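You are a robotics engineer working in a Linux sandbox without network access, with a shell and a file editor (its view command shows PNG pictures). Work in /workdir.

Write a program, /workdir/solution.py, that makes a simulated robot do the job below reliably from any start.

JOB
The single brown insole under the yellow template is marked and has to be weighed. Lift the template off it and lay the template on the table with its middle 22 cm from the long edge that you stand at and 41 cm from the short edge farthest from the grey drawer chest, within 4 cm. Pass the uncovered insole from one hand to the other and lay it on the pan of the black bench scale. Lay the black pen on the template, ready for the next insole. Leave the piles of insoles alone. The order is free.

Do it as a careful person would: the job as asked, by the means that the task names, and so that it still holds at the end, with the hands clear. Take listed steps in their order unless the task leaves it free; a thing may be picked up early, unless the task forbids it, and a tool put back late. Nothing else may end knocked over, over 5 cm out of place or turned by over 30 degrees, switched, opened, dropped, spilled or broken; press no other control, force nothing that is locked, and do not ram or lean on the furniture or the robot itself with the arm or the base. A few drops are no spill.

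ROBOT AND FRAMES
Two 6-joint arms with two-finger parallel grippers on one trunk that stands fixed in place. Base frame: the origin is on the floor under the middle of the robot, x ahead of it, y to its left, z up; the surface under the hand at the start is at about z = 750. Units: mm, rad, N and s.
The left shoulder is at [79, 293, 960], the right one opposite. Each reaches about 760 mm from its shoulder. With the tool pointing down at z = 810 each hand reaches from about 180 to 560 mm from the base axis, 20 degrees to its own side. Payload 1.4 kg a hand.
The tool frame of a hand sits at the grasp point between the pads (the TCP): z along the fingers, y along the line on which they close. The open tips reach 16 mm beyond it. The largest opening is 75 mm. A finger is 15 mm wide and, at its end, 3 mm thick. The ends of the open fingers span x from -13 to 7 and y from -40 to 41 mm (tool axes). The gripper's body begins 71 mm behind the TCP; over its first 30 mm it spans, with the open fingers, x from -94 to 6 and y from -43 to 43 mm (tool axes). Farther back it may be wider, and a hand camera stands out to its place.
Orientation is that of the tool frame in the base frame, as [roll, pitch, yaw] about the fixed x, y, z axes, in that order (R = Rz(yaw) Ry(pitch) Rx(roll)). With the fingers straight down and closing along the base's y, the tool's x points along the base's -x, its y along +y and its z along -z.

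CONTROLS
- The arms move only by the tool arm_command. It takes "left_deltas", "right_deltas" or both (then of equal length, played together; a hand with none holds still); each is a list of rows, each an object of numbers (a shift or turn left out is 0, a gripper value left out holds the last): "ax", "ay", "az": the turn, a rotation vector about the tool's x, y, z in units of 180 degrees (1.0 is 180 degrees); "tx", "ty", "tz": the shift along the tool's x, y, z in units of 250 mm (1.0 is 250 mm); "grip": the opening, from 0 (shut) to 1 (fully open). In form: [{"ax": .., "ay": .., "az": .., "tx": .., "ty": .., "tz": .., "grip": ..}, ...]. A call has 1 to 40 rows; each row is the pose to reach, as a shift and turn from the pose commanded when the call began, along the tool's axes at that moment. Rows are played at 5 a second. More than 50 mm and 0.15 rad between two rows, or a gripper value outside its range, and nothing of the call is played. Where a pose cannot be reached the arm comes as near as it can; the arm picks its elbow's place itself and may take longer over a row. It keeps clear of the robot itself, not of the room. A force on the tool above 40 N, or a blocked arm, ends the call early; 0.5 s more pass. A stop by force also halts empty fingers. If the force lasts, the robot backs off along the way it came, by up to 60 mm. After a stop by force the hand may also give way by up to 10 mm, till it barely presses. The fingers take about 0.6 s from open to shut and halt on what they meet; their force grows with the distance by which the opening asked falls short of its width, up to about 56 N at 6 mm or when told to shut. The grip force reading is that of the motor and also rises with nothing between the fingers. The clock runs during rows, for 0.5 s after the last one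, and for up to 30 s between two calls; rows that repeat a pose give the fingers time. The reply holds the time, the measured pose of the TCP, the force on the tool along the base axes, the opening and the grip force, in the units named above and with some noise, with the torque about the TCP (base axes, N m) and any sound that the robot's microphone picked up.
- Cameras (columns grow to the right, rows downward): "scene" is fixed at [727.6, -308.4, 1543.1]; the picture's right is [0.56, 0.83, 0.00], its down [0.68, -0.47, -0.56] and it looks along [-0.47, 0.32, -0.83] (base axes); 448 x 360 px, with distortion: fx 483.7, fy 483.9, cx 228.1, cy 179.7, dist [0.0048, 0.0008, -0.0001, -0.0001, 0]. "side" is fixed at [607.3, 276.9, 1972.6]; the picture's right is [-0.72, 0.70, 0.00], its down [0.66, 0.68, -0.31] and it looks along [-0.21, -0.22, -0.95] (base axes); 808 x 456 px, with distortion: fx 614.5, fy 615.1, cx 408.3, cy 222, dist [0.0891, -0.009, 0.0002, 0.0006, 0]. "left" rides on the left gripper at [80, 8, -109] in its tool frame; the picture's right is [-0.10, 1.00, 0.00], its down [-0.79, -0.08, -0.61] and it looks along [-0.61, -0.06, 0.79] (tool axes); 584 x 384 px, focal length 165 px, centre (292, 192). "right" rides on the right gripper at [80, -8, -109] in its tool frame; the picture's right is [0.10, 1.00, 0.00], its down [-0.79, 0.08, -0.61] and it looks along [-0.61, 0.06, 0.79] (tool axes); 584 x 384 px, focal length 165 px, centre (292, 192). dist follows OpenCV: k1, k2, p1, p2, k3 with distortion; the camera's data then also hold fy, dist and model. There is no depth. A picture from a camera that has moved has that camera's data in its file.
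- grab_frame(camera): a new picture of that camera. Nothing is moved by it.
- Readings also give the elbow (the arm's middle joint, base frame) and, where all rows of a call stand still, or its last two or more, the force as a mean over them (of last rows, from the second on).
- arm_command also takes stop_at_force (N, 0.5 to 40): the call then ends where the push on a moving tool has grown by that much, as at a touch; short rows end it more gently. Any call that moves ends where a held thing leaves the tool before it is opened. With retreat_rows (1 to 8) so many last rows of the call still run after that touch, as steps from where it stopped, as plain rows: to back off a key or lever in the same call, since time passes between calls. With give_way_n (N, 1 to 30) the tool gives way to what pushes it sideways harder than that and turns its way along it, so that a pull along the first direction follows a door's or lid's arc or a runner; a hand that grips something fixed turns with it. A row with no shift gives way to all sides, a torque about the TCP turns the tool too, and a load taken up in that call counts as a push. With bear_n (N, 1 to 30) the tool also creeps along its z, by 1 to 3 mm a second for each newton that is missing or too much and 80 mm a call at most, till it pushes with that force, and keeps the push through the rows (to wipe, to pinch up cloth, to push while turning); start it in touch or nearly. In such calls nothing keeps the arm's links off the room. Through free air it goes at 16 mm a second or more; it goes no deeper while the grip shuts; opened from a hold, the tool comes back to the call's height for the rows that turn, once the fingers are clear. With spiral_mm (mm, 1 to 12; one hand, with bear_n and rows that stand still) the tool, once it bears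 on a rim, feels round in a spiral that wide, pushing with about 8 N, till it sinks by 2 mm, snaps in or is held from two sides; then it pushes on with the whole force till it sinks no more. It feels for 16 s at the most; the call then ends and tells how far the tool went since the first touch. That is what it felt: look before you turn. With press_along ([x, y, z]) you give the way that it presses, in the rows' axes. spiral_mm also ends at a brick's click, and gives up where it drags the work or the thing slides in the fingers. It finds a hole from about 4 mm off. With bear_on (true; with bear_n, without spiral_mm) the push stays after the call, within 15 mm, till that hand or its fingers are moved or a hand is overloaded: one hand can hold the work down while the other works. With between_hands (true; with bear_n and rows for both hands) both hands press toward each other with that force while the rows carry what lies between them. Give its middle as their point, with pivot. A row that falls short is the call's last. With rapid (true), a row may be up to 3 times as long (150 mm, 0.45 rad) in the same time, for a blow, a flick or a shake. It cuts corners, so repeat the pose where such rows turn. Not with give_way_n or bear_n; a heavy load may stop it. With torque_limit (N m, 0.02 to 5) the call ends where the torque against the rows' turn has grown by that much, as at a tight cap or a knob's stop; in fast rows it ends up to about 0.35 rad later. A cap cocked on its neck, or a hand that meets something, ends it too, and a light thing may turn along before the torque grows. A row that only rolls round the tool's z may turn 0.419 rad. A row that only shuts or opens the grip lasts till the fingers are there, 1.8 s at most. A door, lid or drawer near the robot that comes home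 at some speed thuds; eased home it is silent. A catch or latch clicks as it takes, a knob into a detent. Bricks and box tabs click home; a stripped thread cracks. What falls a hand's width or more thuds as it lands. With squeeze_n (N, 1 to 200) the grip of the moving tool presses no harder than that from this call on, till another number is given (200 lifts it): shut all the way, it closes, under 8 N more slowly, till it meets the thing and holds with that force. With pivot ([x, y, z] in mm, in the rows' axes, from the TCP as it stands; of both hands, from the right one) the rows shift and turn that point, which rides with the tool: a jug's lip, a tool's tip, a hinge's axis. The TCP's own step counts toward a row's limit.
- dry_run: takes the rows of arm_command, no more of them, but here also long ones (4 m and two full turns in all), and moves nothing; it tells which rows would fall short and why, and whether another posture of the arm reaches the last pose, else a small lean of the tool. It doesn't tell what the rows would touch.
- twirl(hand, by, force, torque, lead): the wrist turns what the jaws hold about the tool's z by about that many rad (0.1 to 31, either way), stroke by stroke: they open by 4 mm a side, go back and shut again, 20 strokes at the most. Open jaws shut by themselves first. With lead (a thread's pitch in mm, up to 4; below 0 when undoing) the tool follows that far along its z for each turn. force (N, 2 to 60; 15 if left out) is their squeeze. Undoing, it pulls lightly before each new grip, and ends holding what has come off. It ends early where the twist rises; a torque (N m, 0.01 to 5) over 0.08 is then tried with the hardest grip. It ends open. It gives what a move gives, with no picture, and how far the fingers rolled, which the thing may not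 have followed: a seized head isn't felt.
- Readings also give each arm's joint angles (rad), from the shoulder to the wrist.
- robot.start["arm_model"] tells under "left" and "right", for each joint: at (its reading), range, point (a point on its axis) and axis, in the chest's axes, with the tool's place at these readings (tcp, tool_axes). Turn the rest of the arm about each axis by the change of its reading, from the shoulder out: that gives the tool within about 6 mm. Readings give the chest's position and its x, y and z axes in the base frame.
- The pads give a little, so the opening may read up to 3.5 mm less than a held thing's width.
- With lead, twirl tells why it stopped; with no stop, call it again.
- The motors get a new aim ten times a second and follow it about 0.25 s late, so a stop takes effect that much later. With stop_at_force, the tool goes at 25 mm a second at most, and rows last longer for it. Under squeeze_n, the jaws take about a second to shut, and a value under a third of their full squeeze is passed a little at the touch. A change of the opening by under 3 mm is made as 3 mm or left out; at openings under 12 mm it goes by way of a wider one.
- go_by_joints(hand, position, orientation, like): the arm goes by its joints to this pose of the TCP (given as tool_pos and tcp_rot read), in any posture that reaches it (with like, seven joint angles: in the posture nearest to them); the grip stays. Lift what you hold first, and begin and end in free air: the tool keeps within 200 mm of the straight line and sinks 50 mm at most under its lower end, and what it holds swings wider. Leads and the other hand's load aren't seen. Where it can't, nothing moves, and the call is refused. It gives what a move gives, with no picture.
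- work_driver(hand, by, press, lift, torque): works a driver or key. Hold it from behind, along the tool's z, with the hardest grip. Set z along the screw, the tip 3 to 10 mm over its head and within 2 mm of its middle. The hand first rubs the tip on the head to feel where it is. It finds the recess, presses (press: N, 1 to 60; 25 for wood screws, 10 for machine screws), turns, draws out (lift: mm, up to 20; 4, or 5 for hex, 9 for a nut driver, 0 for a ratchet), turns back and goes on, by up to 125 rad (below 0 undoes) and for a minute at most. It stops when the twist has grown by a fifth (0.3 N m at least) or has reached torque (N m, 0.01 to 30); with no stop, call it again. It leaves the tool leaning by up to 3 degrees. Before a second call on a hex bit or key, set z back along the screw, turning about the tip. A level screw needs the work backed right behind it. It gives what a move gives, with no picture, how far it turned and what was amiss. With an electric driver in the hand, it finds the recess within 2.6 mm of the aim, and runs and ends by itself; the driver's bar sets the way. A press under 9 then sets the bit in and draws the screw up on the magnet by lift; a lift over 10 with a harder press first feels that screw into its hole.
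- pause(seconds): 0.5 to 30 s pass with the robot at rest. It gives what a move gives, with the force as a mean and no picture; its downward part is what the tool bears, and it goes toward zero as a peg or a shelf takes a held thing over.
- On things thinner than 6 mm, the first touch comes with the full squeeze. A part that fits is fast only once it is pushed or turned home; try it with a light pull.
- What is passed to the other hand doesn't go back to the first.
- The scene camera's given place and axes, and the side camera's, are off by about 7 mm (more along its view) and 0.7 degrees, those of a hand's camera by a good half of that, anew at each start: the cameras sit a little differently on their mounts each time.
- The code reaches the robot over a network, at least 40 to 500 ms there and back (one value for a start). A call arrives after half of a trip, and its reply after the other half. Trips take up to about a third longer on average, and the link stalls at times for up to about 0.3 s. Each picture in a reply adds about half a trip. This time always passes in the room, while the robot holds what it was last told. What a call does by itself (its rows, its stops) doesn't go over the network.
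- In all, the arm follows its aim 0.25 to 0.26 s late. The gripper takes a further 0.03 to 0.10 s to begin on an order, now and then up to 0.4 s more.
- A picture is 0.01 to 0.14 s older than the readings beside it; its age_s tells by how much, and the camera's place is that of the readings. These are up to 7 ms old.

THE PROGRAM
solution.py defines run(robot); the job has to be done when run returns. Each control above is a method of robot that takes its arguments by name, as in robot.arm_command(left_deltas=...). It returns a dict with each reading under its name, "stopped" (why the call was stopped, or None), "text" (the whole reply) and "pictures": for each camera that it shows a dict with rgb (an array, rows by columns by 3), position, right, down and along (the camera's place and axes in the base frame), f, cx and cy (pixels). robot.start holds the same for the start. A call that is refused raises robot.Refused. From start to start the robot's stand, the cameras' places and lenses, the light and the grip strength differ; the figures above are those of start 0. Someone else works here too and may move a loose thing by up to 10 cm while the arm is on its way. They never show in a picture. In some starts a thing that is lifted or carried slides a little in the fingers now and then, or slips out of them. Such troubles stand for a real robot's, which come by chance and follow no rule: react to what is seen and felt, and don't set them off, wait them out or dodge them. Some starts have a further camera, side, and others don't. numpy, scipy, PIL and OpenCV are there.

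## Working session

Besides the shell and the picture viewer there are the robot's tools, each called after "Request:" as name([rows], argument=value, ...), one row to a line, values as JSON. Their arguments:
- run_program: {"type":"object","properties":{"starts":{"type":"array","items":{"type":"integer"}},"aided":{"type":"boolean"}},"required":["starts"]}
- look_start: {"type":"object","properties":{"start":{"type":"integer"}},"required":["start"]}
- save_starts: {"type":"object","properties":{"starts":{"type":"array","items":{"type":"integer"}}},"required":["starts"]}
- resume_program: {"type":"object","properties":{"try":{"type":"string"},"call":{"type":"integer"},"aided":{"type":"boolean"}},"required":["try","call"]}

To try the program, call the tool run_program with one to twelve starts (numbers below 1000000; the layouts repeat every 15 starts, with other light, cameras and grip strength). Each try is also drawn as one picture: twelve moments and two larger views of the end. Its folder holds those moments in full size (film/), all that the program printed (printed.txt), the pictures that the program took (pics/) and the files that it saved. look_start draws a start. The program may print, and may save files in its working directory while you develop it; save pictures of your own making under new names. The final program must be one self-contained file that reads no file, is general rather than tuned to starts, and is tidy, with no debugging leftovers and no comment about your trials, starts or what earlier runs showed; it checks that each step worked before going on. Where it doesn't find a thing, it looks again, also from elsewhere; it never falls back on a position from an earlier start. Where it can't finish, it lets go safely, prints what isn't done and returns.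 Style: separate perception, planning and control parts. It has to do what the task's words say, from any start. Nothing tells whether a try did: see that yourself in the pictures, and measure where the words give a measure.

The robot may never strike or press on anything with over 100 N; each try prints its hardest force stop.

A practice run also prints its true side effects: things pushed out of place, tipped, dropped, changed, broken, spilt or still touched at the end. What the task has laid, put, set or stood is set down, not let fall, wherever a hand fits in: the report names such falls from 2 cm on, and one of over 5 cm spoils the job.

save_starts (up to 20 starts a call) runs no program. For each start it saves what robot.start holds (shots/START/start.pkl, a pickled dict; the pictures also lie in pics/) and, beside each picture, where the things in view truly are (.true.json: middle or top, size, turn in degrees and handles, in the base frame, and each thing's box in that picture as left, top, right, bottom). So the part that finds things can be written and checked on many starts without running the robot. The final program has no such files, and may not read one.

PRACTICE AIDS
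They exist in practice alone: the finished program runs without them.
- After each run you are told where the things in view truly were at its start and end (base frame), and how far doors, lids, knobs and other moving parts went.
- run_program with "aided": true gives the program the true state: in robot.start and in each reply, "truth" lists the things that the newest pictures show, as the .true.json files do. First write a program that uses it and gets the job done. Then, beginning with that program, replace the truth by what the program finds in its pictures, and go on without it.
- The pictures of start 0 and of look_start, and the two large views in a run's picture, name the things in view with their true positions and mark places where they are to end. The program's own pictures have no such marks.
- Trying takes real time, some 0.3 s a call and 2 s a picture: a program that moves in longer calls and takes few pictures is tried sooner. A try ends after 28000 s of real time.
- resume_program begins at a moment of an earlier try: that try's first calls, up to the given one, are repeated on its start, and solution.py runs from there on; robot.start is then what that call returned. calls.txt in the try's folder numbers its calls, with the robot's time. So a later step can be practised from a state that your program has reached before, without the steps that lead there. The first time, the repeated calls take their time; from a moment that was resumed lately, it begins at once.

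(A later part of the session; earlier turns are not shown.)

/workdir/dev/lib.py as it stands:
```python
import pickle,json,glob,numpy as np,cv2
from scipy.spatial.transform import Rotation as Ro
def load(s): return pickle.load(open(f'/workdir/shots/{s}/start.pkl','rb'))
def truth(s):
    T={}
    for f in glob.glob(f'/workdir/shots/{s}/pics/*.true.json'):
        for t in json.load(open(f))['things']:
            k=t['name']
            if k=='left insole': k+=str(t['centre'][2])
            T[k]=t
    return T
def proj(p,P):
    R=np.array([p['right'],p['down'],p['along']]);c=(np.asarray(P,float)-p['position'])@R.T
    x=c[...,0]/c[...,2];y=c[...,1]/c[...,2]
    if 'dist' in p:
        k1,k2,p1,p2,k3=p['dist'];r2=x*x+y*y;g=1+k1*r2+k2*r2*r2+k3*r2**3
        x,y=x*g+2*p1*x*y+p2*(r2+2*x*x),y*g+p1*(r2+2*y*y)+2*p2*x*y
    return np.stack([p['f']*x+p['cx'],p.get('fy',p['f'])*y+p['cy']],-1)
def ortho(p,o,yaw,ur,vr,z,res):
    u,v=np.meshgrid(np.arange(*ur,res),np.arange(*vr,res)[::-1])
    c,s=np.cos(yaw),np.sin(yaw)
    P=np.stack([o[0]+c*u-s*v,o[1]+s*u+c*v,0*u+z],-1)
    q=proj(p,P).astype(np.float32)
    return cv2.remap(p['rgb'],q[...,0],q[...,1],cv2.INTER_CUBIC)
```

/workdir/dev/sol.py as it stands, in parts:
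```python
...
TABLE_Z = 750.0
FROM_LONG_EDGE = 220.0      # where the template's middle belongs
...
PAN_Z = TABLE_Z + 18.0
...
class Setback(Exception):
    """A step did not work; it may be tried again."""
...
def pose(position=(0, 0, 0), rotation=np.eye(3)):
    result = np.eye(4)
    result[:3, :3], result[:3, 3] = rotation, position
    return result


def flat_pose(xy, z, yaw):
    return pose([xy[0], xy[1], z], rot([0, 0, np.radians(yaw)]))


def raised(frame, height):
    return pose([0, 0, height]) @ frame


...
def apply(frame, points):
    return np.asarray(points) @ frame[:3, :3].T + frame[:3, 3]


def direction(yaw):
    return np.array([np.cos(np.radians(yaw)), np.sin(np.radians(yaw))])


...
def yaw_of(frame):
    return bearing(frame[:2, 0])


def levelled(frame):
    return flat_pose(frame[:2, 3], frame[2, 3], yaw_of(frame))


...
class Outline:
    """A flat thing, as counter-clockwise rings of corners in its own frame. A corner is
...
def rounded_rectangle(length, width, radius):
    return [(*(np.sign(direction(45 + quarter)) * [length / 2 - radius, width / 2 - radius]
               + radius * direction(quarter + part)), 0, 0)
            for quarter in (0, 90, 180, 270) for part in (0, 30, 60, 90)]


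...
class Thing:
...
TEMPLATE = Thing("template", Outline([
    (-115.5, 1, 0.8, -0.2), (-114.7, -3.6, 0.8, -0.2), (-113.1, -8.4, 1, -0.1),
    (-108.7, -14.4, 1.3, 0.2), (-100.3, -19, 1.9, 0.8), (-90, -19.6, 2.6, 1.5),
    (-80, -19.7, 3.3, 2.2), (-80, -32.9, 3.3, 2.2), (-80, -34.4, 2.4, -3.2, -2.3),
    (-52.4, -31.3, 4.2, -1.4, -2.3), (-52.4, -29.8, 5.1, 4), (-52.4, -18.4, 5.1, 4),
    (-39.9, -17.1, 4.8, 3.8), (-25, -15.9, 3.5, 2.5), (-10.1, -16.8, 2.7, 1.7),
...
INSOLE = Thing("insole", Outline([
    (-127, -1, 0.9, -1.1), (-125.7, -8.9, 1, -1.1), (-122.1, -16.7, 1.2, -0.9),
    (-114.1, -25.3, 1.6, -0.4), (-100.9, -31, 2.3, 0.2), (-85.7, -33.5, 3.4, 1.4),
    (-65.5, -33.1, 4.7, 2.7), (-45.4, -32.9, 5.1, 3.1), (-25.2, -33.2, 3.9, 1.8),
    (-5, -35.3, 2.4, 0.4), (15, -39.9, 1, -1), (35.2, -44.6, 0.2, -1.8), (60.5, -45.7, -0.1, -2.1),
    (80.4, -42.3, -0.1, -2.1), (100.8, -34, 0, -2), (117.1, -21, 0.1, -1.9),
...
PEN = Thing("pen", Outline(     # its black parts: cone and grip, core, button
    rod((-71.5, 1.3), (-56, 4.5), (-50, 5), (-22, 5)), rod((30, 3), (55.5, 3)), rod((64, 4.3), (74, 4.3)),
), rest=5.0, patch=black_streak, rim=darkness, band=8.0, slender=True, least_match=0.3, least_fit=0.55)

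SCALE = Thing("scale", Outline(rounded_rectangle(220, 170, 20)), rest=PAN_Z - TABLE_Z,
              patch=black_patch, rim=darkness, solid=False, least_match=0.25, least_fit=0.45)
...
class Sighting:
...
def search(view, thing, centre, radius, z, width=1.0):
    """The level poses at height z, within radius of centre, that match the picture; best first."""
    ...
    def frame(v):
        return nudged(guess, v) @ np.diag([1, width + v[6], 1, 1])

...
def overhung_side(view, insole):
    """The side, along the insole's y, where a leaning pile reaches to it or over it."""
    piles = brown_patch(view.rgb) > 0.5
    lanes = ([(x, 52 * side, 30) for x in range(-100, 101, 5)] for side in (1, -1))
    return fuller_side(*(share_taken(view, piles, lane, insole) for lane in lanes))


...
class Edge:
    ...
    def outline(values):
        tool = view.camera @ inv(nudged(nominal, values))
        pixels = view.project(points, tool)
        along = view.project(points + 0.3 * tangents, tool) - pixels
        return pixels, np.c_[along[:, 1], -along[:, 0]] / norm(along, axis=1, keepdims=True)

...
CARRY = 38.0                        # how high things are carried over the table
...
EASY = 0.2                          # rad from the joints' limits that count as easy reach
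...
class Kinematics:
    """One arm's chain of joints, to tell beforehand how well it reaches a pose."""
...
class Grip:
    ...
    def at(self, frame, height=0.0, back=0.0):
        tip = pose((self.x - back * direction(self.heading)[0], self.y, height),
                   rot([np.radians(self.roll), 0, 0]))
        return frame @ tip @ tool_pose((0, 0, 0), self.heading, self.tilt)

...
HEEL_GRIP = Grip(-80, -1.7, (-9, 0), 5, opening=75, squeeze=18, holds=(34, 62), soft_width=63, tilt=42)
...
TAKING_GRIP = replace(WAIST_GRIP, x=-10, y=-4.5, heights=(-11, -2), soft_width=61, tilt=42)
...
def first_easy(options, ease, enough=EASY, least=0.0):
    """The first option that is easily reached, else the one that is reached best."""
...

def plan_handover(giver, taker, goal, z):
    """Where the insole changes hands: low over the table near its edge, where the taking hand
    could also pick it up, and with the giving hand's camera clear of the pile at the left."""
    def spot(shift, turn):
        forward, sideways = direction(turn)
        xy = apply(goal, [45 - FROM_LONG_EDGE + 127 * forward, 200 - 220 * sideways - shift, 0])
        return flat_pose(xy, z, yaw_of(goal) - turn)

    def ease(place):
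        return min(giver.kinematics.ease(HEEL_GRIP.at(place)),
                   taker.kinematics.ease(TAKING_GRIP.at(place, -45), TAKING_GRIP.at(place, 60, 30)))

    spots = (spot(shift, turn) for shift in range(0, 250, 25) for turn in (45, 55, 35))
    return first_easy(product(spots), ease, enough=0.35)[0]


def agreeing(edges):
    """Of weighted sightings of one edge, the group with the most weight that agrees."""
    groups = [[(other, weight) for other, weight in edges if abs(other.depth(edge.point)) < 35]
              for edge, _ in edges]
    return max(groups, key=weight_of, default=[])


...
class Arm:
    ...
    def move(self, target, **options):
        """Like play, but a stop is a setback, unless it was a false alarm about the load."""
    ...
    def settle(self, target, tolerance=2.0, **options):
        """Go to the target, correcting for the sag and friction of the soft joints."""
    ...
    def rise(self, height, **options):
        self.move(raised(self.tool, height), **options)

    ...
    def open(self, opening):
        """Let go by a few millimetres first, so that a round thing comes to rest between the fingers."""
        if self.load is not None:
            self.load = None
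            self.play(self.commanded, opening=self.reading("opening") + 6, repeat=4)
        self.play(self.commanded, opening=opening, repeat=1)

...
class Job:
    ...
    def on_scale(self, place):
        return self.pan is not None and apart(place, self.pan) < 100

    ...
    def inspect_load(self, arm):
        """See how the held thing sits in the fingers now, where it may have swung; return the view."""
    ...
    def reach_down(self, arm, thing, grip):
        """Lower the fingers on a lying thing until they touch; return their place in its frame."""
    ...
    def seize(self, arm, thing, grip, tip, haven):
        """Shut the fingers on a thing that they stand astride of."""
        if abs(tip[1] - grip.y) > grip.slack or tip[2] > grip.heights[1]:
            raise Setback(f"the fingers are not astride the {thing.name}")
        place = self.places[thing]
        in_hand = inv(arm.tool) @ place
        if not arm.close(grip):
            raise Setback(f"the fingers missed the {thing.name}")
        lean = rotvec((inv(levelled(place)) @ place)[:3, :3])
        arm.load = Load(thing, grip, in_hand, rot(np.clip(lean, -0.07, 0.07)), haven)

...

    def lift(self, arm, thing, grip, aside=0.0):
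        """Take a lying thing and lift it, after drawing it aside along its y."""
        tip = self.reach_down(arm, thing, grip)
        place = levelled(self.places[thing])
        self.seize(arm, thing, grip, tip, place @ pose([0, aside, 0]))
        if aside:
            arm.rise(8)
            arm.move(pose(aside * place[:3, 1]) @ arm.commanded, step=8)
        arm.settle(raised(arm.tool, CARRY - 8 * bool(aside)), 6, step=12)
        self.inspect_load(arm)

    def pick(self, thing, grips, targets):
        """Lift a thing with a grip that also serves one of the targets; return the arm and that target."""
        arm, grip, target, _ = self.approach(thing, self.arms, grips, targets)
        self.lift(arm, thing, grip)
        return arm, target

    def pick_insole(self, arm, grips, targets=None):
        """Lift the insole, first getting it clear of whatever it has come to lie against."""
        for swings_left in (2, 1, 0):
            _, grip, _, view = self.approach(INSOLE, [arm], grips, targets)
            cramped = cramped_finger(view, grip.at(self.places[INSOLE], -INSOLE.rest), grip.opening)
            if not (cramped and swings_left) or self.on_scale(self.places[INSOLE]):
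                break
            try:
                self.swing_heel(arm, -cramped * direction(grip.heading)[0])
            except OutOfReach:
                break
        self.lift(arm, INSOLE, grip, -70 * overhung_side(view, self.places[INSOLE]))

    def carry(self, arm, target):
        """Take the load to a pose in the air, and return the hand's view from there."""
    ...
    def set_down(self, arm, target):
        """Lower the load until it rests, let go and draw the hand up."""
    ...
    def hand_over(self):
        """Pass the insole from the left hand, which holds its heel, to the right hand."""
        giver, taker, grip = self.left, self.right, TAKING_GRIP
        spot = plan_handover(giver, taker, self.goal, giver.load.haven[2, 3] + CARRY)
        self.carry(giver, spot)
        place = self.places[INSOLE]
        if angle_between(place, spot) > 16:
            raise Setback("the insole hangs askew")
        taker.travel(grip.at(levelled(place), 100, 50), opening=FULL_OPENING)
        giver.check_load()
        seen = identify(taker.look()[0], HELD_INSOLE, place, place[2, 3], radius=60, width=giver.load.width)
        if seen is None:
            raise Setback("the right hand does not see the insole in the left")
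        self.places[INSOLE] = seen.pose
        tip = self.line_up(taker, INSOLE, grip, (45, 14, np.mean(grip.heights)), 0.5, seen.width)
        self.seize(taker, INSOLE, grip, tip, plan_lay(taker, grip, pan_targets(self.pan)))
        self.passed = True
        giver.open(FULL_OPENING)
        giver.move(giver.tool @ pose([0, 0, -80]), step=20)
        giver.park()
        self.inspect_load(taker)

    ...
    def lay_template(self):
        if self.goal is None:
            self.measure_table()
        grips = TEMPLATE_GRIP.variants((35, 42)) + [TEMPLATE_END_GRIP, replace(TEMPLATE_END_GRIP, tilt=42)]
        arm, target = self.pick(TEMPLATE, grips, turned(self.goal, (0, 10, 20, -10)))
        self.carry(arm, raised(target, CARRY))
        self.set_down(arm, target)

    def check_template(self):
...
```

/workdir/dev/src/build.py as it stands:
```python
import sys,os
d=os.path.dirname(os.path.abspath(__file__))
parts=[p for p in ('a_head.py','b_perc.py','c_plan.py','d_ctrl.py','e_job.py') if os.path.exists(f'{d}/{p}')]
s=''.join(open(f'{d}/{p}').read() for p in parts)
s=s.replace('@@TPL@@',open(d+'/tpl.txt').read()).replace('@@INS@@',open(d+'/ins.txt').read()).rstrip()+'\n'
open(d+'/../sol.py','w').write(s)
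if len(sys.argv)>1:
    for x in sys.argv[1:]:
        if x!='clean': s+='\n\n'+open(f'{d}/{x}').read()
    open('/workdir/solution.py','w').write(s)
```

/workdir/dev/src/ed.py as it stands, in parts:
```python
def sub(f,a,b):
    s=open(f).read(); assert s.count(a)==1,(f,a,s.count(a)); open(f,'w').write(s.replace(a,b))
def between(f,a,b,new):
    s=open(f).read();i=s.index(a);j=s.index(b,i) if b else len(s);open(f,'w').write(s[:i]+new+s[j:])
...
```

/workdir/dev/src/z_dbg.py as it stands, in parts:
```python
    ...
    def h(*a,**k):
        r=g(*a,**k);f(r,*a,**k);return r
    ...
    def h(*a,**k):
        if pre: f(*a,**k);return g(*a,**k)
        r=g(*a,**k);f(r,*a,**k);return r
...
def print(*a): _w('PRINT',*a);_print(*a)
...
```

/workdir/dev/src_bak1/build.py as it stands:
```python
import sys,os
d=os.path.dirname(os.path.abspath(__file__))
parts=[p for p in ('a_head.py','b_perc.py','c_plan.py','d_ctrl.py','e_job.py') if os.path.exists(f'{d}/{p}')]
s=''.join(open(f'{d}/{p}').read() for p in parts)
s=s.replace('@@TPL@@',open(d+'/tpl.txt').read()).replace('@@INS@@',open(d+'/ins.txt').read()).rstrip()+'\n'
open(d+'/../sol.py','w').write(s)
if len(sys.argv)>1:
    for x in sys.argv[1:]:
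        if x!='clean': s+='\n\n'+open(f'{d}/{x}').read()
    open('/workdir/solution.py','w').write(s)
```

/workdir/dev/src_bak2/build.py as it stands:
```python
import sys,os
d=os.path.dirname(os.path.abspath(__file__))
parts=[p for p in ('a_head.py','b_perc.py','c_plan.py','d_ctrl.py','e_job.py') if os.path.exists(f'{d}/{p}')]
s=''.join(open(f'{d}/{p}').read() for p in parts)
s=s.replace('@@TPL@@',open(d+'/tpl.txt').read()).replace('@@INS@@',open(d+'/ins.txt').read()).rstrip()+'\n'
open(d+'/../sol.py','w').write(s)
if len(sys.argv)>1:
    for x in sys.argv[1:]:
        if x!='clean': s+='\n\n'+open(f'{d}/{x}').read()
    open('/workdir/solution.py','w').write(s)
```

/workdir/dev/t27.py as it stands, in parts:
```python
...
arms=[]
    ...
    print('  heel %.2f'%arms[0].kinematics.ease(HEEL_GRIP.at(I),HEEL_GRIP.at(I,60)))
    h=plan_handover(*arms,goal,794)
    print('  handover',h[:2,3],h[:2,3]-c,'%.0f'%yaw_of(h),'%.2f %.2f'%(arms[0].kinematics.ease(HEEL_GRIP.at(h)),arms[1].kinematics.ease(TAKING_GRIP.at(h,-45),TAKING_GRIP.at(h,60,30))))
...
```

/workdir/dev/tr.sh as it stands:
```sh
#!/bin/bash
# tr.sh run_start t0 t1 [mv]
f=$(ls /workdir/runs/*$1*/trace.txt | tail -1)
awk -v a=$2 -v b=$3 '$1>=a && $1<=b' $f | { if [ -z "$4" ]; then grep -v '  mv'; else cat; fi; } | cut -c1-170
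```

```bash
cd /workdir/dev; ./tr.sh 040_start2011 20 85 1 | grep -v "mount" | cut -c1-135 | head -120; cat /workdir/runs/040_start2011/printed.txt | head -30
```

```text
  20.6     mv l [591.4 222.8 765.3] err [-1.   0.2  4.1] F [-0.8  0.1  2.7] o 44.0 0.1   
  21.5     mv l [592.6 223.4 765.1] err [-1.6  0.6  2.1] F [-4.9  0.9 -0.4] o 44.0 0.2   
  22.3     mv l [595.2 223.1 767.7] err [0.3 0.6 2.6] F [-6.6  1.   0.3] o 44.0 0.0   
  23.1     mv l [595.2 222.6 767.9] err [2.2 0.2 3.2] F [-1.4  0.5  1.4] o 44.0 0.0   
  23.9     mv l [593.3 223.7 765.9] err [2.3 0.9 2. ] F [5.4 0.  0.7] o 44.0 0.0   
  23.9   fit 9 template 0.96 w1.00 [608.5 204.8 755.9] [  1.6  -0.1 -44.5]
  23.9   fit 9 template 0.96 w1.00 [608.5 204.8 755.9] [  1.6  -0.1 -44.5]
  23.9  follow template [-24.3   3.1  10.1]
  24.9     mv l [593.3 223.  765.9] err [2.3 0.2 4.4] F [ 1.2 -0.5  1.5] o 44.0 0.0   
  25.7     mv l [592.6 222.4 764. ] err [ 1.5 -0.8  5. ] F [5.6 0.2 0.9] o 44.0 0.0   
  26.5     mv l [592.7 223.7 763. ] err [ 1.2 -0.1  6.5] F [-1.9 -0.2  1.9] o 44.0 0.0   
  27.3     mv l [593.2 223.8 761.4] err [ 1.4 -0.1  7.4] F [0.6 0.1 2.7] o 44.0 0.1   
  28.1     mv l [593.6 223.6 758.7] err [ 1.8 -0.2  7.2] F [-0.1  0.1  1.7] o 44.0 0.1   
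  29.1     mv l [594.1 224.1 758. ] err [2.4 0.2 9. ] F [-2.1  0.3  2.4] o 44.0 0.0   
  29.9     mv l [594.2 223.3 757.8] err [ 2.8 -0.4 11.3] F [-0.3 -0.3  3.1] o 44.0 0.1   
  29.9 touch True [594.2 223.3 757.8]
  29.9   fit 10 template 0.98 w1.00 [608.6 205.3 755.4] [  1.5  -0.1 -44.4]
  29.9   fit 10 template 0.99 w1.00 [608.6 205.3 755.4] [  1.5  -0.1 -44.4]
  29.9  follow template [-23.6   3.4   2.6]
  29.9 == seize
  31.9     mv l [595.  223.3 757. ] err [ 3.5 -0.3 10.5] F [-3.1  0.9  2.2] o 34.3 32.4   
  33.5     mv l [590.  223.4 783.9] err [ -4.6   0.1 -11. ] F [-1.3  0.  -3.5] o 34.3 32.4   
  34.3     mv l [593.7 224.2 792.9] err [ -5.8   1.  -13.1] F [ 4.3 -0.5 -3.3] o 34.3 32.1   
  34.3   fit 11 template 0.95 w1.00 [-12.8  -2.4  32. ] [ 179.4  -35.1 -179. ]
  34.3   fit 11 template 0.96 w1.00 [-12.8  -2.4  32. ] [ 179.4  -35.1 -179. ]
  34.3  load template [-24.6   2.    2.4] [ 0.  -0.1  0.8] 34.3 32.1
  34.3 == carry
  36.3     mv l [565.9  88.7 804.4] err [-6.9  0.7 -6.6] F [-8.1  4.1 -0.5] o 34.3 32.4   
  38.3     mv l [565.4  88.7 804.8] err [-7.3  0.7 -6.2] F [-2.5 -0.1 -0.6] o 54.3 0.0   
  41.6     mv l [565.9  88.6 804.8] err [-6.9  0.6 -6.2] F [-2.6  0.4 -0.5] o 0.0 5.5   
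  41.6 DROPPED ('template', '') 0.9100422207095699
  43.2 PRINT Setback in laying the template at its place on the table: the template slipped out of the left hand.
  43.2 == recover
  44.5     mv l [566.   88.5 804.9] err [-6.8  0.5 -6.1] F [-3.8  0.9 -1. ] o 43.5 0.0   
  45.7     mv l [562.4  90.  850.9] err [-3.3  1.4 -9. ] F [-1.1  1.  -2.8] o 43.5 0.1   
  45.7 == pick
  47.3     mv l [571.5 245.1 878.6] err [0.8 0.1 3.6] F [-14.1   1.2  -1.7] o 74.5 0.0   
  47.3   search 12 template 0.67 [577.5  78.1] -45;
  47.3   fit 12 template 0.98 w1.00 [578.9  69.5 748.6] [ -0.6  -1.5 -45.4]
  49.0     mv l [537.8 113.2 870. ] err [-2.2  4.5 -5. ] F [ 1.1 -0.2 -1.3] o 74.5 0.0   
  49.0   search 13 template 0.87 [576.9  75.5] -45; 0.48 [648.9  -2.5] 132;
  49.0   fit 13 template 0.97 w1.00 [579.3  73.4 749.2] [ -0.4  -2.3 -45.9]
  49.0 plan left -23 0.0 35 [580.   56.6 758. ] [  0.    0.  -45.8]
  49.0 == lift
  50.6     mv l [561.   93.5 788.4] err [-2.6  0.5 -5.3] F [ 0.6 -0.8 -1.1] o 43.7 0.1   
  51.4     mv l [561.5  93.9 789.5] err [-4.7  1.4 -9.4] F [ 1.7 -0.6 -0.9] o 43.7 0.1   
  52.2     mv l [561.9  93.1 791.9] err [ -6.4   1.7 -11.2] F [-2.2  0.1 -2.9] o 43.7 0.1   
  52.2   fit 14 template 0.96 w1.00 [580.5  73.5 752. ] [ -0.8  -1.3 -45.7]
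  52.2   fit 14 template 0.96 w1.00 [580.5  73.5 752. ] [ -0.8  -1.3 -45.7]
  52.2  follow template [-26.4   0.2  41.1]
  53.2     mv l [570.7  89.4 788.5] err [-2.  -0.4  6.2] F [-7.6  1.5  1.4] o 43.7 0.0   
  54.0     mv l [564.9  93.1 767.9] err [-2.8  0.9  3.3] F [-2.3  1.1  1.2] o 43.7 0.0   
  54.8     mv l [564.7  92.2 768. ] err [-3.8  1.3  0.4] F [-3.5  1.5 -0.1] o 43.7 0.1   
  55.6     mv l [565.3  92.1 769.3] err [-4.2  1.5 -1.2] F [-3.9  1.2 -0.4] o 43.7 0.0   
  55.6   fit 15 template 0.95 w1.00 [579.8  71.5 751.9] [ -0.6  -1.3 -45.8]
  55.6   fit 15 template 0.95 w1.00 [579.8  71.5 751.9] [ -0.6  -1.3 -45.8]
  55.6  follow template [-24.5   3.8  18.2]
  56.7     mv l [568.6  88.9 769.4] err [-0.8  0.8  5.3] F [-9.2  3.2  2.8] o 43.7 0.2   
  57.5     mv l [567.1  89.2 764.1] err [1.2 0.4 6.4] F [-1.7  0.4  1.3] o 43.7 0.0   
  58.3     mv l [566.6  89.1 762.9] err [ 2.7 -0.1  6.4] F [0.9 1.  2.1] o 43.7 0.1   
  59.1     mv l [563.9  90.2 760.3] err [1.6 0.4 3.9] F [2.3 0.  1. ] o 43.7 0.0   
  59.9     mv l [563.7  90.4 759.3] err [0.3 1.1 0.3] F [-3.9  2.1  1.8] o 43.7 0.1   
  59.9   fit 16 template 0.95 w1.00 [579.5  71.2 752.1] [ -0.6  -1.1 -45.9]
  59.9   fit 16 template 0.95 w1.00 [579.5  71.2 752.1] [ -0.6  -1.1 -45.9]
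  59.9  follow template [-25.1   2.5   8.6]
  60.9     mv l [564.   90.1 759.5] err [0.6 0.8 3. ] F [ 2.3 -0.4  1.2] o 43.7 0.1   
  61.7     mv l [565.8  89.8 760.1] err [2.4 0.3 6. ] F [0.8 0.7 1.8] o 43.7 0.1   
  62.5     mv l [565.1  89.8 758.8] err [2.7 0.  7.2] F [ 0.3 -0.1  1.6] o 43.7 0.1   
  63.3     mv l [565.4  90.1 756.8] err [ 3.8 -0.   7.7] F [0.9 0.4 1.7] o 43.7 0.0   
  64.1     mv l [564.3  90.1 753.7] err [ 3.5 -0.2  7.1] F [ 1.2 -0.3  2.3] o 43.7 0.3   
  64.9     mv l [564.4  89.7 751.8] err [ 4.  -0.8  7.7] F [-0.8 -0.3  2.6] o 43.7 0.1   
  65.7     mv l [564.   90.6 749.9] err [ 4.  -0.3  8.3] F [ 0.9 -0.1  1.3] o 43.7 0.1   
  66.5     mv l [562.9  90.5 747.9] err [ 3.1 -0.3  8.8] F [-0.5  0.5  2.3] o 43.7 0.1   
  67.3     mv l [563.1  90.7 747.6] err [ 2.9 -0.1 11. ] F [-1.9  1.6  3.1] o 43.7 0.0   
  68.1     mv l [562.9  90.2 747.4] err [ 2.4 -0.4 13.3] F [-2.   1.9  5.5] o 43.7 0.1   
  68.1 touch True [562.9  90.2 747.4]
  68.1   fit 17 template 1.00 w1.00 [579.3  71.3 751.6] [ -1.1  -1.1 -45.8]
  68.1   fit 17 template 1.00 w1.00 [579.3  71.3 751.6] [ -1.1  -1.1 -45.8]
  68.1  follow template [-25.9   1.9  -3.1]
  68.1 == seize
  70.1     mv l [563.3  88.9 747.6] err [ 2.8 -1.6 13.5] F [-3.3  1.3  4.2] o 34.8 32.8   
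  71.7     mv l [557.5  91.3 771.5] err [ -5.4   2.2 -14. ] F [ 0.2  0.6 -3.2] o 34.8 31.9   
  72.7     mv l [562.4  89.6 784. ] err [ -6.2   2.8 -15.6] F [ 0.4  0.1 -2.1] o 34.8 32.3   
  72.7   fit 18 template 0.99 w1.00 [-17.9  -2.3  28.6] [ 179.2  -35.1 -179.3]
  72.7   fit 18 template 0.99 w1.00 [-17.9  -2.3  28.6] [ 179.2  -35.1 -179.3]
  72.7  load template [-26.9   2.1  -3.4] [ 0.4 -0.1  0.6] 34.8 32.3
  72.7 == carry
  73.7     mv l [562.8  90.2 794.1] err [ -5.9   2.7 -13.6] F [ 0.1  0.5 -3.1] o 34.8 32.3   
  74.6     mv l [566.1  75.4 801.8] err [-2.9  1.  -3.8] F [-1.3  1.4  0.3] o 34.8 32.2   
  75.4     mv l [564.8  76.3 797.7] err [-1.   0.1  1.8] F [-9.3  3.5  1.3] o 34.8 32.8   
  76.2     mv l [563.5  76.7 794.4] err [-0.2 -0.4  4.2] F [-1.7  0.7  1.1] o 34.8 32.4   
  76.2   fit 19 template 0.97 w1.00 [-18.1  -2.2  28.7] [ 179.2  -35.1 -179.4]
  76.2   fit 19 template 0.97 w1.00 [-18.1  -2.2  28.7] [ 179.2  -35.1 -179.4]
  76.2  load template [-27.    2.   -3.4] [ 0.4 -0.1  0.5] 34.8 32.4
  76.2 == set_down
  77.4     mv l [564.   78.6 779.9] err [1.3 0.8 5.2] F [-1.  -1.1  3. ] o 34.8 32.4   
  78.2     mv l [563.4  77.2 779.4] err [2.2 0.6 5.6] F [ 1.2 -0.3  2.3] o 34.8 32.8   
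  79.0     mv l [562.8  77.3 776.9] err [1.6 0.7 5.6] F [ 0.4 -0.2  1.8] o 34.8 32.4   
  79.8     mv l [561.8  77.5 773.5] err [0.3 1.  4.7] F [-5.3  1.2  2.1] o 34.8 32.4   
  80.6     mv l [560.6  77.8 768.1] err [-1.7  1.5  1.8] F [-2.3  0.9  1.1] o 34.8 32.4   
  81.4     mv l [561.3  78.2 765.3] err [-2.   2.2  1.5] F [-4.4  0.   1.9] o 34.8 32.4   
  82.2     mv l [560.7  77.7 762.2] err [-3.5  2.2  0.9] F [-3.3  1.9  1.1] o 34.8 32.4   
  83.0     mv l [560.6  78.3 759. ] err [-4.6  3.1  0.2] F [-3.7  1.7  0.9] o 34.8 32.9   
  83.8     mv l [563.2  77.7 757. ] err [-3.   3.   0.7] F [-5.4  2.7  0. ] o 34.8 32.3   
  84.6     mv l [563.2  77.2 754.7] err [-3.1  2.8  0.9] F [-4.3  1.4  1.2] o 34.8 32.4   
drop ('template', '') 0.91; Setback in laying the template at its place on the table: the template slipped out of the left hand.
drop ('insole', 'left') 0.98; Setback in passing the insole from hand to hand onto the scale: the insole slipped out of the left hand.
Setback in passing the insole from hand to hand onto the scale: the insole has moved.
Setback in passing the insole from hand to hand onto the scale: the insole has moved.
drop ('insole', 'right') 0.43; Setback in passing the insole from hand to hand onto the scale: the insole slipped out of the right hand.
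drop ('pen', '') 0.06; Setback in laying the pen on the template: the pen slipped out of the left hand.
Done: laying the template at its place on the table
Done: passing the insole from hand to hand onto the scale
Done: laying the pen on the template
```

```bash
cd /workdir/dev; cat > t41.py <<'E'
import sys,glob,re,numpy as np
res={}
for r in sys.argv[1:]:
  for f in sorted(glob.glob(f'/workdir/runs/{r}_start*/trace.txt')):
    L=open(f).read().split('\n');thing=None;z=[];on=False;z0=None
    for l in L:
        m=re.search(r' load (\w+)',l)
        if m: thing=m.group(1)
        if '== carry' in l: z=[];on=True
        if '== seize' in l or '== recover' in l: on=False
        m=re.search(r'mv (\w) \[([^\]]*)\]',l)
        if m and on: z.append(float(m.group(2).split()[2]))
        if 'touch True' in l and on and z:
            res.setdefault(thing,[]).append((max(z)-z[-1],min(z[:2])-z[-1]));on=False
for k,v in res.items():
    v=np.array(v);print(k,len(v),'max',np.percentile(v[:,0],[0,10,50,90,100]).round(),'min of first 2',np.percentile(v[:,1],[0,10,50,90,100]).round())
E
python3 t41.py 029 033 034 037 038
```

```text
template 43 max [15. 44. 54. 66. 68.] min of first 2 [ 9. 32. 38. 52. 56.]
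insole 41 max [21. 28. 32. 39. 43.] min of first 2 [ 4. 10. 15. 24. 32.]
pen 43 max [ 6. 32. 36. 41. 46.] min of first 2 [ 0. 22. 26. 29. 37.]
```

```bash
cd /workdir/dev/src; cat ed.py; rm -rf ../src_bak3; cp -r . ../src_bak3; cat > /tmp/e.py <<'E'
from ed import *
sub(P,'''SCALE = Thing("scale", Outline(rounded_rectangle(220, 170, 20)), rest=PAN_Z - TABLE_Z,''',
'''SCALE_SIZE = np.array([220.0, 170.0])
SCALE = Thing("scale", Outline(rounded_rectangle(*SCALE_SIZE, 20)), rest=PAN_Z - TABLE_Z,''')
between(C,'def plan_handover(','def agreeing(','''def scale_gap(thing, place, scale):
    """How far a thing stays off the scale, seen from above; below 0 where the two overlap."""
    rim = apply(inv(levelled(scale)) @ place, thing.outline.upper)
    return (abs(rim[:, :2]) - SCALE_SIZE / 2).max(1).min()


def plan_way_out(thing, place, scale):
    """The shift along its x that draws a thing from under the scale's rim, lest it lever the scale up."""
    shifts = (length * sign for length in range(0, 100, 15) for sign in (1, -1))
    return next((x for x in shifts if scale_gap(thing, place @ pose([x, 0, 0]), scale) > 10), 0)


def plan_handover(giver, taker, goal, scale, z):
    """Where the insole changes hands: low over the table near its edge, where the taking hand could
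    also pick it up. The giving hand's camera keeps clear of the pile at the left, and the toe, which
    may droop, of the scale."""
    def spot(inset, shift, turn):
        forward, sideways = direction(turn)
        xy = apply(goal, [inset - FROM_LONG_EDGE + 127 * forward, 200 - 220 * sideways - shift, 0])
        return flat_pose(xy, z, yaw_of(goal) - turn)

    def ease(place):
        return min(giver.kinematics.ease(HEEL_GRIP.at(place)),
                   taker.kinematics.ease(TAKING_GRIP.at(place, -45), TAKING_GRIP.at(place, 60, 30)),
                   np.inf if scale_gap(INSOLE, place, scale) > 4 else EASY)

    spots = [spot(*way) for way in product((45, 20), range(0, 125, 25), (45, 55, 50, 35))]
    return first_easy(product(spots), ease, enough=0.35)[0]


''')
sub(J,'''    def lift(self, arm, thing, grip, aside=0.0):
        """Take a lying thing and lift it, after drawing it aside along its y."""
        tip = self.reach_down(arm, thing, grip)
        place = levelled(self.places[thing])
        self.seize(arm, thing, grip, tip, place @ pose([0, aside, 0]))
        if aside:
            arm.rise(8)
            arm.move(pose(aside * place[:3, 1]) @ arm.commanded, step=8)
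        arm.settle(raised(arm.tool, CARRY - 8 * bool(aside)), 6, step=12)
        self.inspect_load(arm)
''','''    def lift(self, arm, thing, grip, draw):
        """Take a lying thing and lift it, after drawing it over the table by `draw`, in its own frame."""
        tip = self.reach_down(arm, thing, grip)
        place = levelled(self.places[thing])
        self.seize(arm, thing, grip, tip, place @ pose(draw))
        if any(draw):
            arm.rise(8)
            arm.move(pose(place[:3, :3] @ draw) @ arm.commanded, step=8)
        arm.settle(raised(arm.tool, CARRY - 8 * any(draw)), 6, step=12)
        self.inspect_load(arm)
''')
sub(J,'''        self.lift(arm, thing, grip)
        return arm, target
''','''        place = self.places[thing]
        beside_scale = self.pan is not None and not self.on_scale(place)
        self.lift(arm, thing, grip, (plan_way_out(thing, place, self.places[SCALE]) if beside_scale else 0, 0, 0))
        return arm, target
''')
sub(J,'''self.lift(arm, INSOLE, grip, -70 * overhung_side(view, self.places[INSOLE]))''','''self.lift(arm, INSOLE, grip, (0, -70 * overhung_side(view, self.places[INSOLE]), 0))''')
sub(J,'''plan_handover(giver, taker, self.goal, giver.load''','''plan_handover(giver, taker, self.goal, self.places[SCALE], giver.load''')
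sub(J,'''        self.carry(arm, raised(target, CARRY))
        self.set_down(arm, target)
''','''        target[2, 3] = arm.load.haven[2, 3]     # the height as this arm reckons it
        self.carry(arm, raised(target, 22))
        self.set_down(arm, target)
''')
E
PYTHONPATH=. python3 /tmp/e.py; python3 build.py; cd ..; sed -i 's/plan_handover(\*arms,goal,794)/plan_handover(*arms,goal,flat_pose(c+[-121,-323],768,-45)@pose([-18,0,0]),794);print("  gap",scale_gap(INSOLE,h,flat_pose(c+[-121,-323],768,-45)@pose([-18,0,0])))/' t27.py; time python3 t27.py | grep -v "tpl\|pan\|pen\|heel"
```

```text
def sub(f,a,b):
    s=open(f).read(); assert s.count(a)==1,(f,a,s.count(a)); open(f,'w').write(s.replace(a,b))
def between(f,a,b,new):
    s=open(f).read();i=s.index(a);j=s.index(b,i) if b else len(s);open(f,'w').write(s[:i]+new+s[j:])
H,P,C,D,J,Z='a_head.py','b_perc.py','c_plan.py','d_ctrl.py','e_job.py','z_dbg.py'
[501.   98.5]
  gap 42.33063609745854
  handover [438.2  35.2] [-62.8 -63.3] -90 0.61 0.50
[607.5 205. ]
  gap -17.686462751139402
  handover [497.6 118.5] [-109.9  -86.5] -100 0.31 0.27
[608.  63.]
  gap 23.942354211444638
  handover [512.6  14. ] [-95.4 -49. ] -95 0.37 0.37
[537. 134.]
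  gap 42.330636097458594
  handover [474.2  70.7] [-62.8 -63.3] -90 0.54 0.37
[572.  98.]
  gap 7.313537248860655
  handover [479.8  29.2] [-92.2 -68.8] -100 0.41 0.47
[572. 169.]
  gap 7.313537248860655
  handover [479.8 100.2] [-92.2 -68.8] -100 0.37 0.36
real	0m0.954s
user	0m1.089s
sys	0m0.052s
```

```bash
cd /workdir/dev; cat > t42.py <<'E'
from lib import load
from sol import *
st=load(0)
L,R=Kinematics(st,'left'),Kinematics(st,'right')
c=np.array((607.5,205))
goal=flat_pose(c+[-34,-155],758,-45);scale=flat_pose(c+[-121,-323],768,-45)@pose([-18,0,0])
for g in (TAKING_GRIP,replace(TAKING_GRIP,tilt=48),replace(TAKING_GRIP,tilt=35)):
  out=[]
  for inset,shift,turn in product((45,20,0),range(-20,80,10),range(40,80,5)):
    f,s=direction(turn)
    xy=apply(goal,[inset-220+127*f,200-220*s-shift,0]);p=flat_pose(xy,794,-45-turn)
    gp=scale_gap(INSOLE,p,scale)
    if gp>0:
        l,r,r2=L.ease(HEEL_GRIP.at(p)),R.ease(g.at(p,-45)),R.ease(g.at(p,60,30))
        out.append((round(min(l,r,r2),2),inset,shift,turn,round(gp),round(l,2),round(r,2),round(r2,2)))
  print(g.tilt,*sorted(out)[::-1][:7],sep='\n')
E
python3 t42.py
```

```text
42
(np.float64(0.21), 0, 70, 60, 3, np.float64(0.21), np.float64(0.48), np.float64(0.5))
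(np.float64(0.19), 0, 60, 60, 3, np.float64(0.19), np.float64(0.45), np.float64(0.47))
(np.float64(0.19), 0, 10, 55, 3, np.float64(0.19), np.float64(0.22), np.float64(0.25))
(np.float64(0.17), 0, 50, 60, 3, np.float64(0.17), np.float64(0.42), np.float64(0.45))
(np.float64(0.17), 0, 20, 50, 5, np.float64(0.31), np.float64(0.17), np.float64(0.2))
(np.float64(0.16), 0, 40, 45, 2, np.float64(0.46), np.float64(0.16), np.float64(0.17))
(np.float64(0.16), 0, 0, 55, 9, np.float64(0.17), np.float64(0.16), np.float64(0.21))
48
(np.float64(0.26), 0, 20, 50, 5, np.float64(0.31), np.float64(0.26), np.float64(0.29))
(np.float64(0.25), 20, 20, 50, 4, np.float64(0.35), np.float64(0.25), np.float64(0.28))
(np.float64(0.25), 0, 40, 45, 2, np.float64(0.46), np.float64(0.25), np.float64(0.27))
(np.float64(0.24), 45, 0, 55, 7, np.float64(0.26), np.float64(0.24), np.float64(0.28))
(np.float64(0.24), 20, 40, 45, 2, np.float64(0.46), np.float64(0.24), np.float64(0.25))
(np.float64(0.23), 45, 20, 50, 4, np.float64(0.36), np.float64(0.23), np.float64(0.25))
(np.float64(0.23), 0, 60, 40, 3, np.float64(0.54), np.float64(0.23), np.float64(0.23))
35
(np.float64(0.21), 0, 70, 60, 3, np.float64(0.21), np.float64(0.41), np.float64(0.42))
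(np.float64(0.19), 0, 60, 60, 3, np.float64(0.19), np.float64(0.37), np.float64(0.39))
(np.float64(0.17), 0, 50, 60, 3, np.float64(0.17), np.float64(0.34), np.float64(0.36))
(np.float64(0.15), 0, 40, 60, 3, np.float64(0.15), np.float64(0.3), np.float64(0.33))
(np.float64(0.13), 0, 30, 60, 3, np.float64(0.13), np.float64(0.26), np.float64(0.29))
(np.float64(0.11), 0, 70, 65, 18, np.float64(0.11), np.float64(0.44), np.float64(0.46))
(np.float64(0.11), 0, 20, 60, 3, np.float64(0.11), np.float64(0.21), np.float64(0.25))
```

```bash
cd /workdir/dev; cat > t43.py <<'E'
import sys,glob,re,numpy as np
for r in sys.argv[1:]:
  for f in sorted(glob.glob(f'/workdir/runs/{r}_start*/trace.txt')):
    L=open(f).read().split('\n');on=False;out=[]
    for i,l in enumerate(L):
        if ' spot ' in l: on=True;sp=l.split('spot')[1];k=0
        if '== seize' in l and on:
            on=False
            fits=[x for x in L[i0:i] if re.search(r'fit \d+ insole',x)]
            g=lambda x:re.sub(r' +',' ',x.split('insole')[1])
            print(f.split('/')[3],g(fits[0]),'|',g(fits[-1]))
        if on and 'search' in l: i0=i
E
python3 t43.py 023 029 033 034 037 038 039 040 | cut -c1-150
```

```text
023_start110  0.80 w0.74 [506.1 118.8 793.5] [ 1.6 14.7 -87.2] |  0.82 w0.74 [511.3 112. 792. ] [ 0.8 5.4 -88.2]
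023_start111  0.77 w0.70 [440.2 55.7 790.5] [ 0.6 15. -89.7] |  0.82 w0.71 [442.3 59.2 788.1] [ -0.8 3.7 -91.3]
023_start112  0.77 w0.72 [508. 126.8 788.4] [ 7.4 11.1 -96.4] |  0.90 w0.74 [503.1 124. 788.5] [ 3.2 9.7 -95.9]
023_start113  0.80 w0.74 [557. 14.9 784.2] [ 6.5 14.9 -88. ] |  0.93 w0.76 [551. 22.2 782.3] [ 4.6 7. -89.6]
023_start114  0.77 w0.72 [474.5 78.3 801.8] [ -3. 11.9 -92.7] |  0.79 w0.72 [476.4 78.7 798.3] [ -2.2 0.5 -91. ]
023_start115  1.00 w1.00 [578.7 109.4 746.3] [ 0.2 1.9 -44.2] |  1.00 w1.00 [585. 108.2 743.6] [ -0.9 1.9 -43.7]
023_start115  1.00 w1.00 [580. 111.9 746.7] [ 0.2 1.9 -45.4] |  1.00 w1.00 [585.6 108.9 743.8] [ -1. 1.9 -45.1]
023_start115  1.00 w1.00 [582.8 114.2 746.4] [ -0.2 1.8 -46.5] |  1.00 w1.00 [587.6 110. 743.8] [ -1.1 1.8 -46.4]
023_start115  1.00 w1.00 [577.6 118.9 743. ] [ -0.5 2.9 -47.1] |  1.00 w1.00 [588.1 115.3 744.2] [ -1.1 1.8 -46.9]Traceback (most recent call last):
  File "/workdir/dev/t43.py", line 11, in <module>
    print(f.split('/')[3],g(fits[0]),'|',g(fits[-1]))
                            ~~~~^^^
IndexError: list index out of range
```

```bash
cd /workdir/dev; sed -i "s/            print(f.split/            if fits and 'w1.00' not in fits[0]: print(f.split/" t43.py; python3 t43.py 029 033 034 037 038 039 040 | cut -c1-150 | awk '{print $1,$2,$7,$8,$9,$10,"|",$(NF-6),$(NF-3),$(NF-2),$(NF-1),$NF}'
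```

```text
029_start1004 0.80 [ 3.5 15.3 -90.2] | [499.8 [ 1.9 6.6 -90.9]
029_start1011 0.79 [ 2.4 13.3 -88.9] | [442.5 [ 1.8 3.3 -90.1]
029_start1041 0.80 [ 1.7 12. -90.4] | [442.8 [ 0.5 3.3 -90.6]
029_start1044 0.84 [ -8.4 10.5 -76.9] | [495.5 [ -8.3 8. -77.7]
029_start1045 0.85 [ 3.5 11. -94.3] | [513.3 [ 2.6 5.5 -93.2]
029_start1071 0.80 [ 0.7 12.6 -90. | [440.8 [ 0.1 2.9 -90.7]
029_start1085 0.76 [ 2.1 14.4 -86.3] | 114.8 0.1 4.9 -87. ]
029_start1094 0.79 [ 2.7 16.2 -91.4] | 110.6 [ 2.6 7. -91.8]
029_start115 0.86 [ 1.7 9.6 -94.6] | [512.5 [ 1.8 6.6 -94.1]
033_start1044 0.80 [ -3. 8.8 -91.8] | [472.8 [ -2.7 1.5 -91.8]
033_start1088 0.80 [ 8.3 17.9 -87.9] | [514.4 [ 8.5 7.5 -89.8]
033_start1094 0.75 ] [ -0.2 7.5 | [463.3 [ 3.1 6.2 -100.5]
033_start120 0.81 [ 8.8 10.4 -88.2] | [442.3 [ 2.9 3.3 -89.3]
033_start121 0.77 [ 2.5 10.7 -102.4] | [471. [ 3.6 2.3 -102.4]
033_start122 0.77 [ -0.5 14.1 -88.8] | -26.4 [ -3.4 4.6 -88.9]
034_start123 0.82 ] [ 6.9 5.5 | [471.5 [ 3.4 5.9 -87.9]
034_start124 0.80 [ -1.1 14.3 -101.1] | [479.1 [ -1.3 5.9 -100.5]
034_start125 0.90 ] [ -3.2 5.2 | [473. [ -5.1 5.3 -90.2]
034_start126 0.77 [ -0.8 9.4 -88.7] | [443.3 [ -1.4 2.2 -89.6]
034_start127 0.76 [ -2.7 16.2 -104. | [455.9 [ -2.5 5.1 -102.8]
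034_start128 0.78 [ 6.5 12.1 -86.9] | [516.6 [ 5.4 5.9 -89.1]
034_start129 0.78 [ -0.6 9.7 -93.2] | [474. [ -1.9 1.7 -92.9]
034_start130 0.75 [ 2. 18.1 -104.1] | [485.2 [ -0.1 8.5 -102.2]
034_start131 0.79 [ 2.1 10.5 -92.3] | [471.4 [ 1.8 5.6 -92.9]
034_start132 0.80 [ 1.6 6.4 -89.2] | [509.4 [ 0.2 0.5 -89.7]
034_start133 0.83 [ 12.5 15.5 -96.2] | 100.1 [ 9.6 8.6 -97.5]
034_start134 0.80 [ -1.1 16.8 -101.6] | [465.2 [ 0.7 7.5 -100.8]
037_start0 0.70 [ 10.6 23.6 -91.1] | [441.1 [ 2.1 7.1 -91.8]
037_start1 0.75 [ 1.6 14.2 -102.2] | [472.4 [ 2. 5. -102.4]
037_start1088 0.78 [ 4.2 16.3 -87.1] | [512.6 [ 4.4 6.3 -88.8]
037_start122 0.75 [ -5.9 12.1 -87.8] | [520. [ -5.7 4.1 -88.6]
037_start2 0.81 [ 2.6 11.6 -104.1] | [489.2 [ 1.8 3.8 -102.6]
037_start4 0.80 [ 1. 11.4 -101.6] | 47.2 [ 0.5 5.9 -101.3]
038_start1002 0.81 [ 2.5 8.2 -90.4] | [507.8 [ 0.5 0.1 -90.8]
038_start1003 0.89 [ 9.3 8.8 -95. | [480.5 [ 7.9 8.5 -95.6]
038_start1005 0.78 [ 1.5 12.5 -88.1] | [440.5 [ -0.8 2.1 -89.6]
038_start1006 0.77 [ 4.9 11.2 -102.5] | [469.8 [ 4.7 4.2 -102.8]
038_start1007 0.82 [ -1.4 8.2 -82.9] | w0.75 777.4] [-10.1 8.8 -85.4]
038_start1009 0.79 [ -1.2 15.9 -101.7] | [487.3 [ -1.6 6.4 -101.6]
038_start1022 0.79 ] [ -7.6 11.7 | [520.8 [ -5.9 4.4 -89.6]
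038_start1037 0.79 [ 2.6 16.9 -102.6] | -27.9 [ 0.4 4.8 -101.4]
039_start2002 0.82 [ 3.9 9.4 -94.7] | 97.6 [ 4.8 2.2 -93.8]
039_start2003 0.80 [ 5.6 15. -86.1] | [518.6 [ 5.4 7. -88.3]
039_start2005 0.77 [ 4.7 17.2 -104.4] | [487.2 [ -0.1 8.5 -103.3]
039_start2010 0.75 [ 0. 16.7 -86.7] | [443.5 [ -0.9 4.4 -88.5]
039_start2012 0.76 [ -3.7 6.8 -99.8] | [486.3 [ -1.2 -0.1 -98.6]
040_start2011 0.75 [ -0.5 11.5 -100.5] | 96.4 1.3 7.1 -102. ]
040_start2012 0.76 ] [ -4. 6.1 | -37.3 [ -1.3 -0.5 -96.8]
040_start2013 0.81 [ 6.9 14.6 -85.6] | [474.2 [ 3.2 6.9 -86.9]
040_start2014 0.81 [ -3.7 11.8 -100.7] | [484.1 [ -1. 6.1 -100.6]
040_start2015 0.86 [ 4.6 0.4 -94.7] | [464.7 [ 5.3 2.2 -94.7]
040_start2016 0.76 [ -6.9 10.9 -89.3] | [440.4 [ -6.1 0.9 -90.7]
040_start2017 0.77 [ 12.7 31. -101.4] | [461.7 [ -0.1 18. -101.4]
040_start2018 0.81 [ 6.7 8.8 -86.5] | [518.4 [ 9.5 -0.6 -87.3]
```

```bash
cd /workdir/dev/src; cat > /tmp/e.py <<'E'
from ed import *
old=open('../src_bak3/c_plan.py').read()
old=old[old.index('def plan_handover('):old.index('def agreeing(')]
between(C,'def scale_gap(','def agreeing(','''def plan_off_scale(thing, place, scale):
    """The least shift along its x that takes a thing clear of the scale, under whose rim it fits."""
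    def clear(shift):
        rim = apply(inv(levelled(scale)) @ place @ pose(shift), thing.outline.upper)
        return (abs(rim[:, :2]) > SCALE_SIZE / 2 + 6).any(1).all()

    return next(filter(clear, ((x * sign, 0, 0) for x in range(0, 100, 15) for sign in (1, -1))), (0, 0, 0))


'''+old)
sub(J,'''        place = self.places[thing]
        beside_scale = self.pan is not None and not self.on_scale(place)
        self.lift(arm, thing, grip, (plan_way_out(thing, place, self.places[SCALE]) if beside_scale else 0, 0, 0))
''','''        draw = (0, 0, 0)
        if self.pan is not None and not self.on_scale(self.places[thing]):
            draw = plan_off_scale(thing, self.places[thing], self.places[SCALE])
        self.lift(arm, thing, grip, draw)
''')
sub(J,'''plan_handover(giver, taker, self.goal, self.places[SCALE], giver.load''','''plan_handover(giver, taker, self.goal, giver.load''')
sub(J,'''        self.carry(giver, spot)
''','''        short_of_scale = plan_off_scale(INSOLE, spot, self.places[SCALE])
        if any(short_of_scale):
            self.carry(giver, spot @ pose(short_of_scale))      # to right a drooping toe in time
        self.carry(giver, spot)
''')
sub(J,'''        self.seize(taker, INSOLE, grip, tip,''','''        if self.places[INSOLE][2, 0] < -0.25:
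            raise Setback("the insole's toe droops")
        self.seize(taker, INSOLE, grip, tip,''')
E
PYTHONPATH=. python3 /tmp/e.py; python3 build.py; cd ..; python3 - <<'E'
s=open('t27.py').read()
s=s.replace('''plan_handover(*arms,goal,flat_pose(c+[-121,-323],768,-45)@pose([-18,0,0]),794);print("  gap",scale_gap(INSOLE,h,flat_pose(c+[-121,-323],768,-45)@pose([-18,0,0])))''','''plan_handover(*arms,goal,794);S=flat_pose(c+[-121,-323],768,-45)@pose([-18,0,0]);w=plan_off_scale(INSOLE,h,S);print("  way",w,'%.2f'%arms[0].kinematics.ease(HEEL_GRIP.at(h@pose(w))))''')
s+="    print('  pen draw',plan_off_scale(PEN,pen,S),plan_off_scale(TEMPLATE,goal,S))\n"
open('t27.py','w').write(s)
E
python3 t27.py | grep -v "tpl\|pan \|heel"; python3 - <<'E'
import sys;sys.path.insert(0,'/workdir/dev')
from sol import *
print(plan_off_scale(PEN,flat_pose((436.3,28.7),757,-78.8),flat_pose((432,-140),765,-42.6)))
print(plan_off_scale(PEN,flat_pose((350.1,-49.3),757,-70.6),flat_pose((362,-215),765,135)))
E
```

```text
[501.   98.5]
  way (0, 0, 0) 0.61
  handover [438.2  35.2] [-62.8 -63.3] -90 0.61 0.50
  pen left 0 0.0 30 -45 0.32
  pen draw (0, 0, 0) (0, 0, 0)
[607.5 205. ]
  way (-60, 0, 0) 0.19
  handover [479.9 100.9] [-127.6 -104.1] -100 0.36 0.36
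  pen left 0 0.0 38 -45 0.32
  pen draw (0, 0, 0) (0, 0, 0)
[608.  63.]
  way (-30, 0, 0) 0.43
  handover [509.8 -35.7] [-98.2 -98.7] -90 0.41 0.38
  pen left -18 0.0 44 -45 0.21
  pen draw (0, 0, 0) (0, 0, 0)
[537. 134.]
  way (0, 0, 0) 0.54
  handover [474.2  70.7] [-62.8 -63.3] -90 0.54 0.37
  pen left 0 0.0 30 -45 0.29
  pen draw (0, 0, 0) (0, 0, 0)
[572.  98.]
  way (0, 0, 0) 0.41
  handover [479.8  29.2] [-92.2 -68.8] -100 0.41 0.47
  pen left 0 0.0 38 -45 0.24
  pen draw (0, 0, 0) (0, 0, 0)
[572. 169.]
  way (0, 0, 0) 0.37
  handover [479.8 100.2] [-92.2 -68.8] -100 0.37 0.36
  pen left 0 0.0 30 -45 0.24
  pen draw (0, 0, 0) (0, 0, 0)
(-30, 0, 0)
(-45, 0, 0)
```

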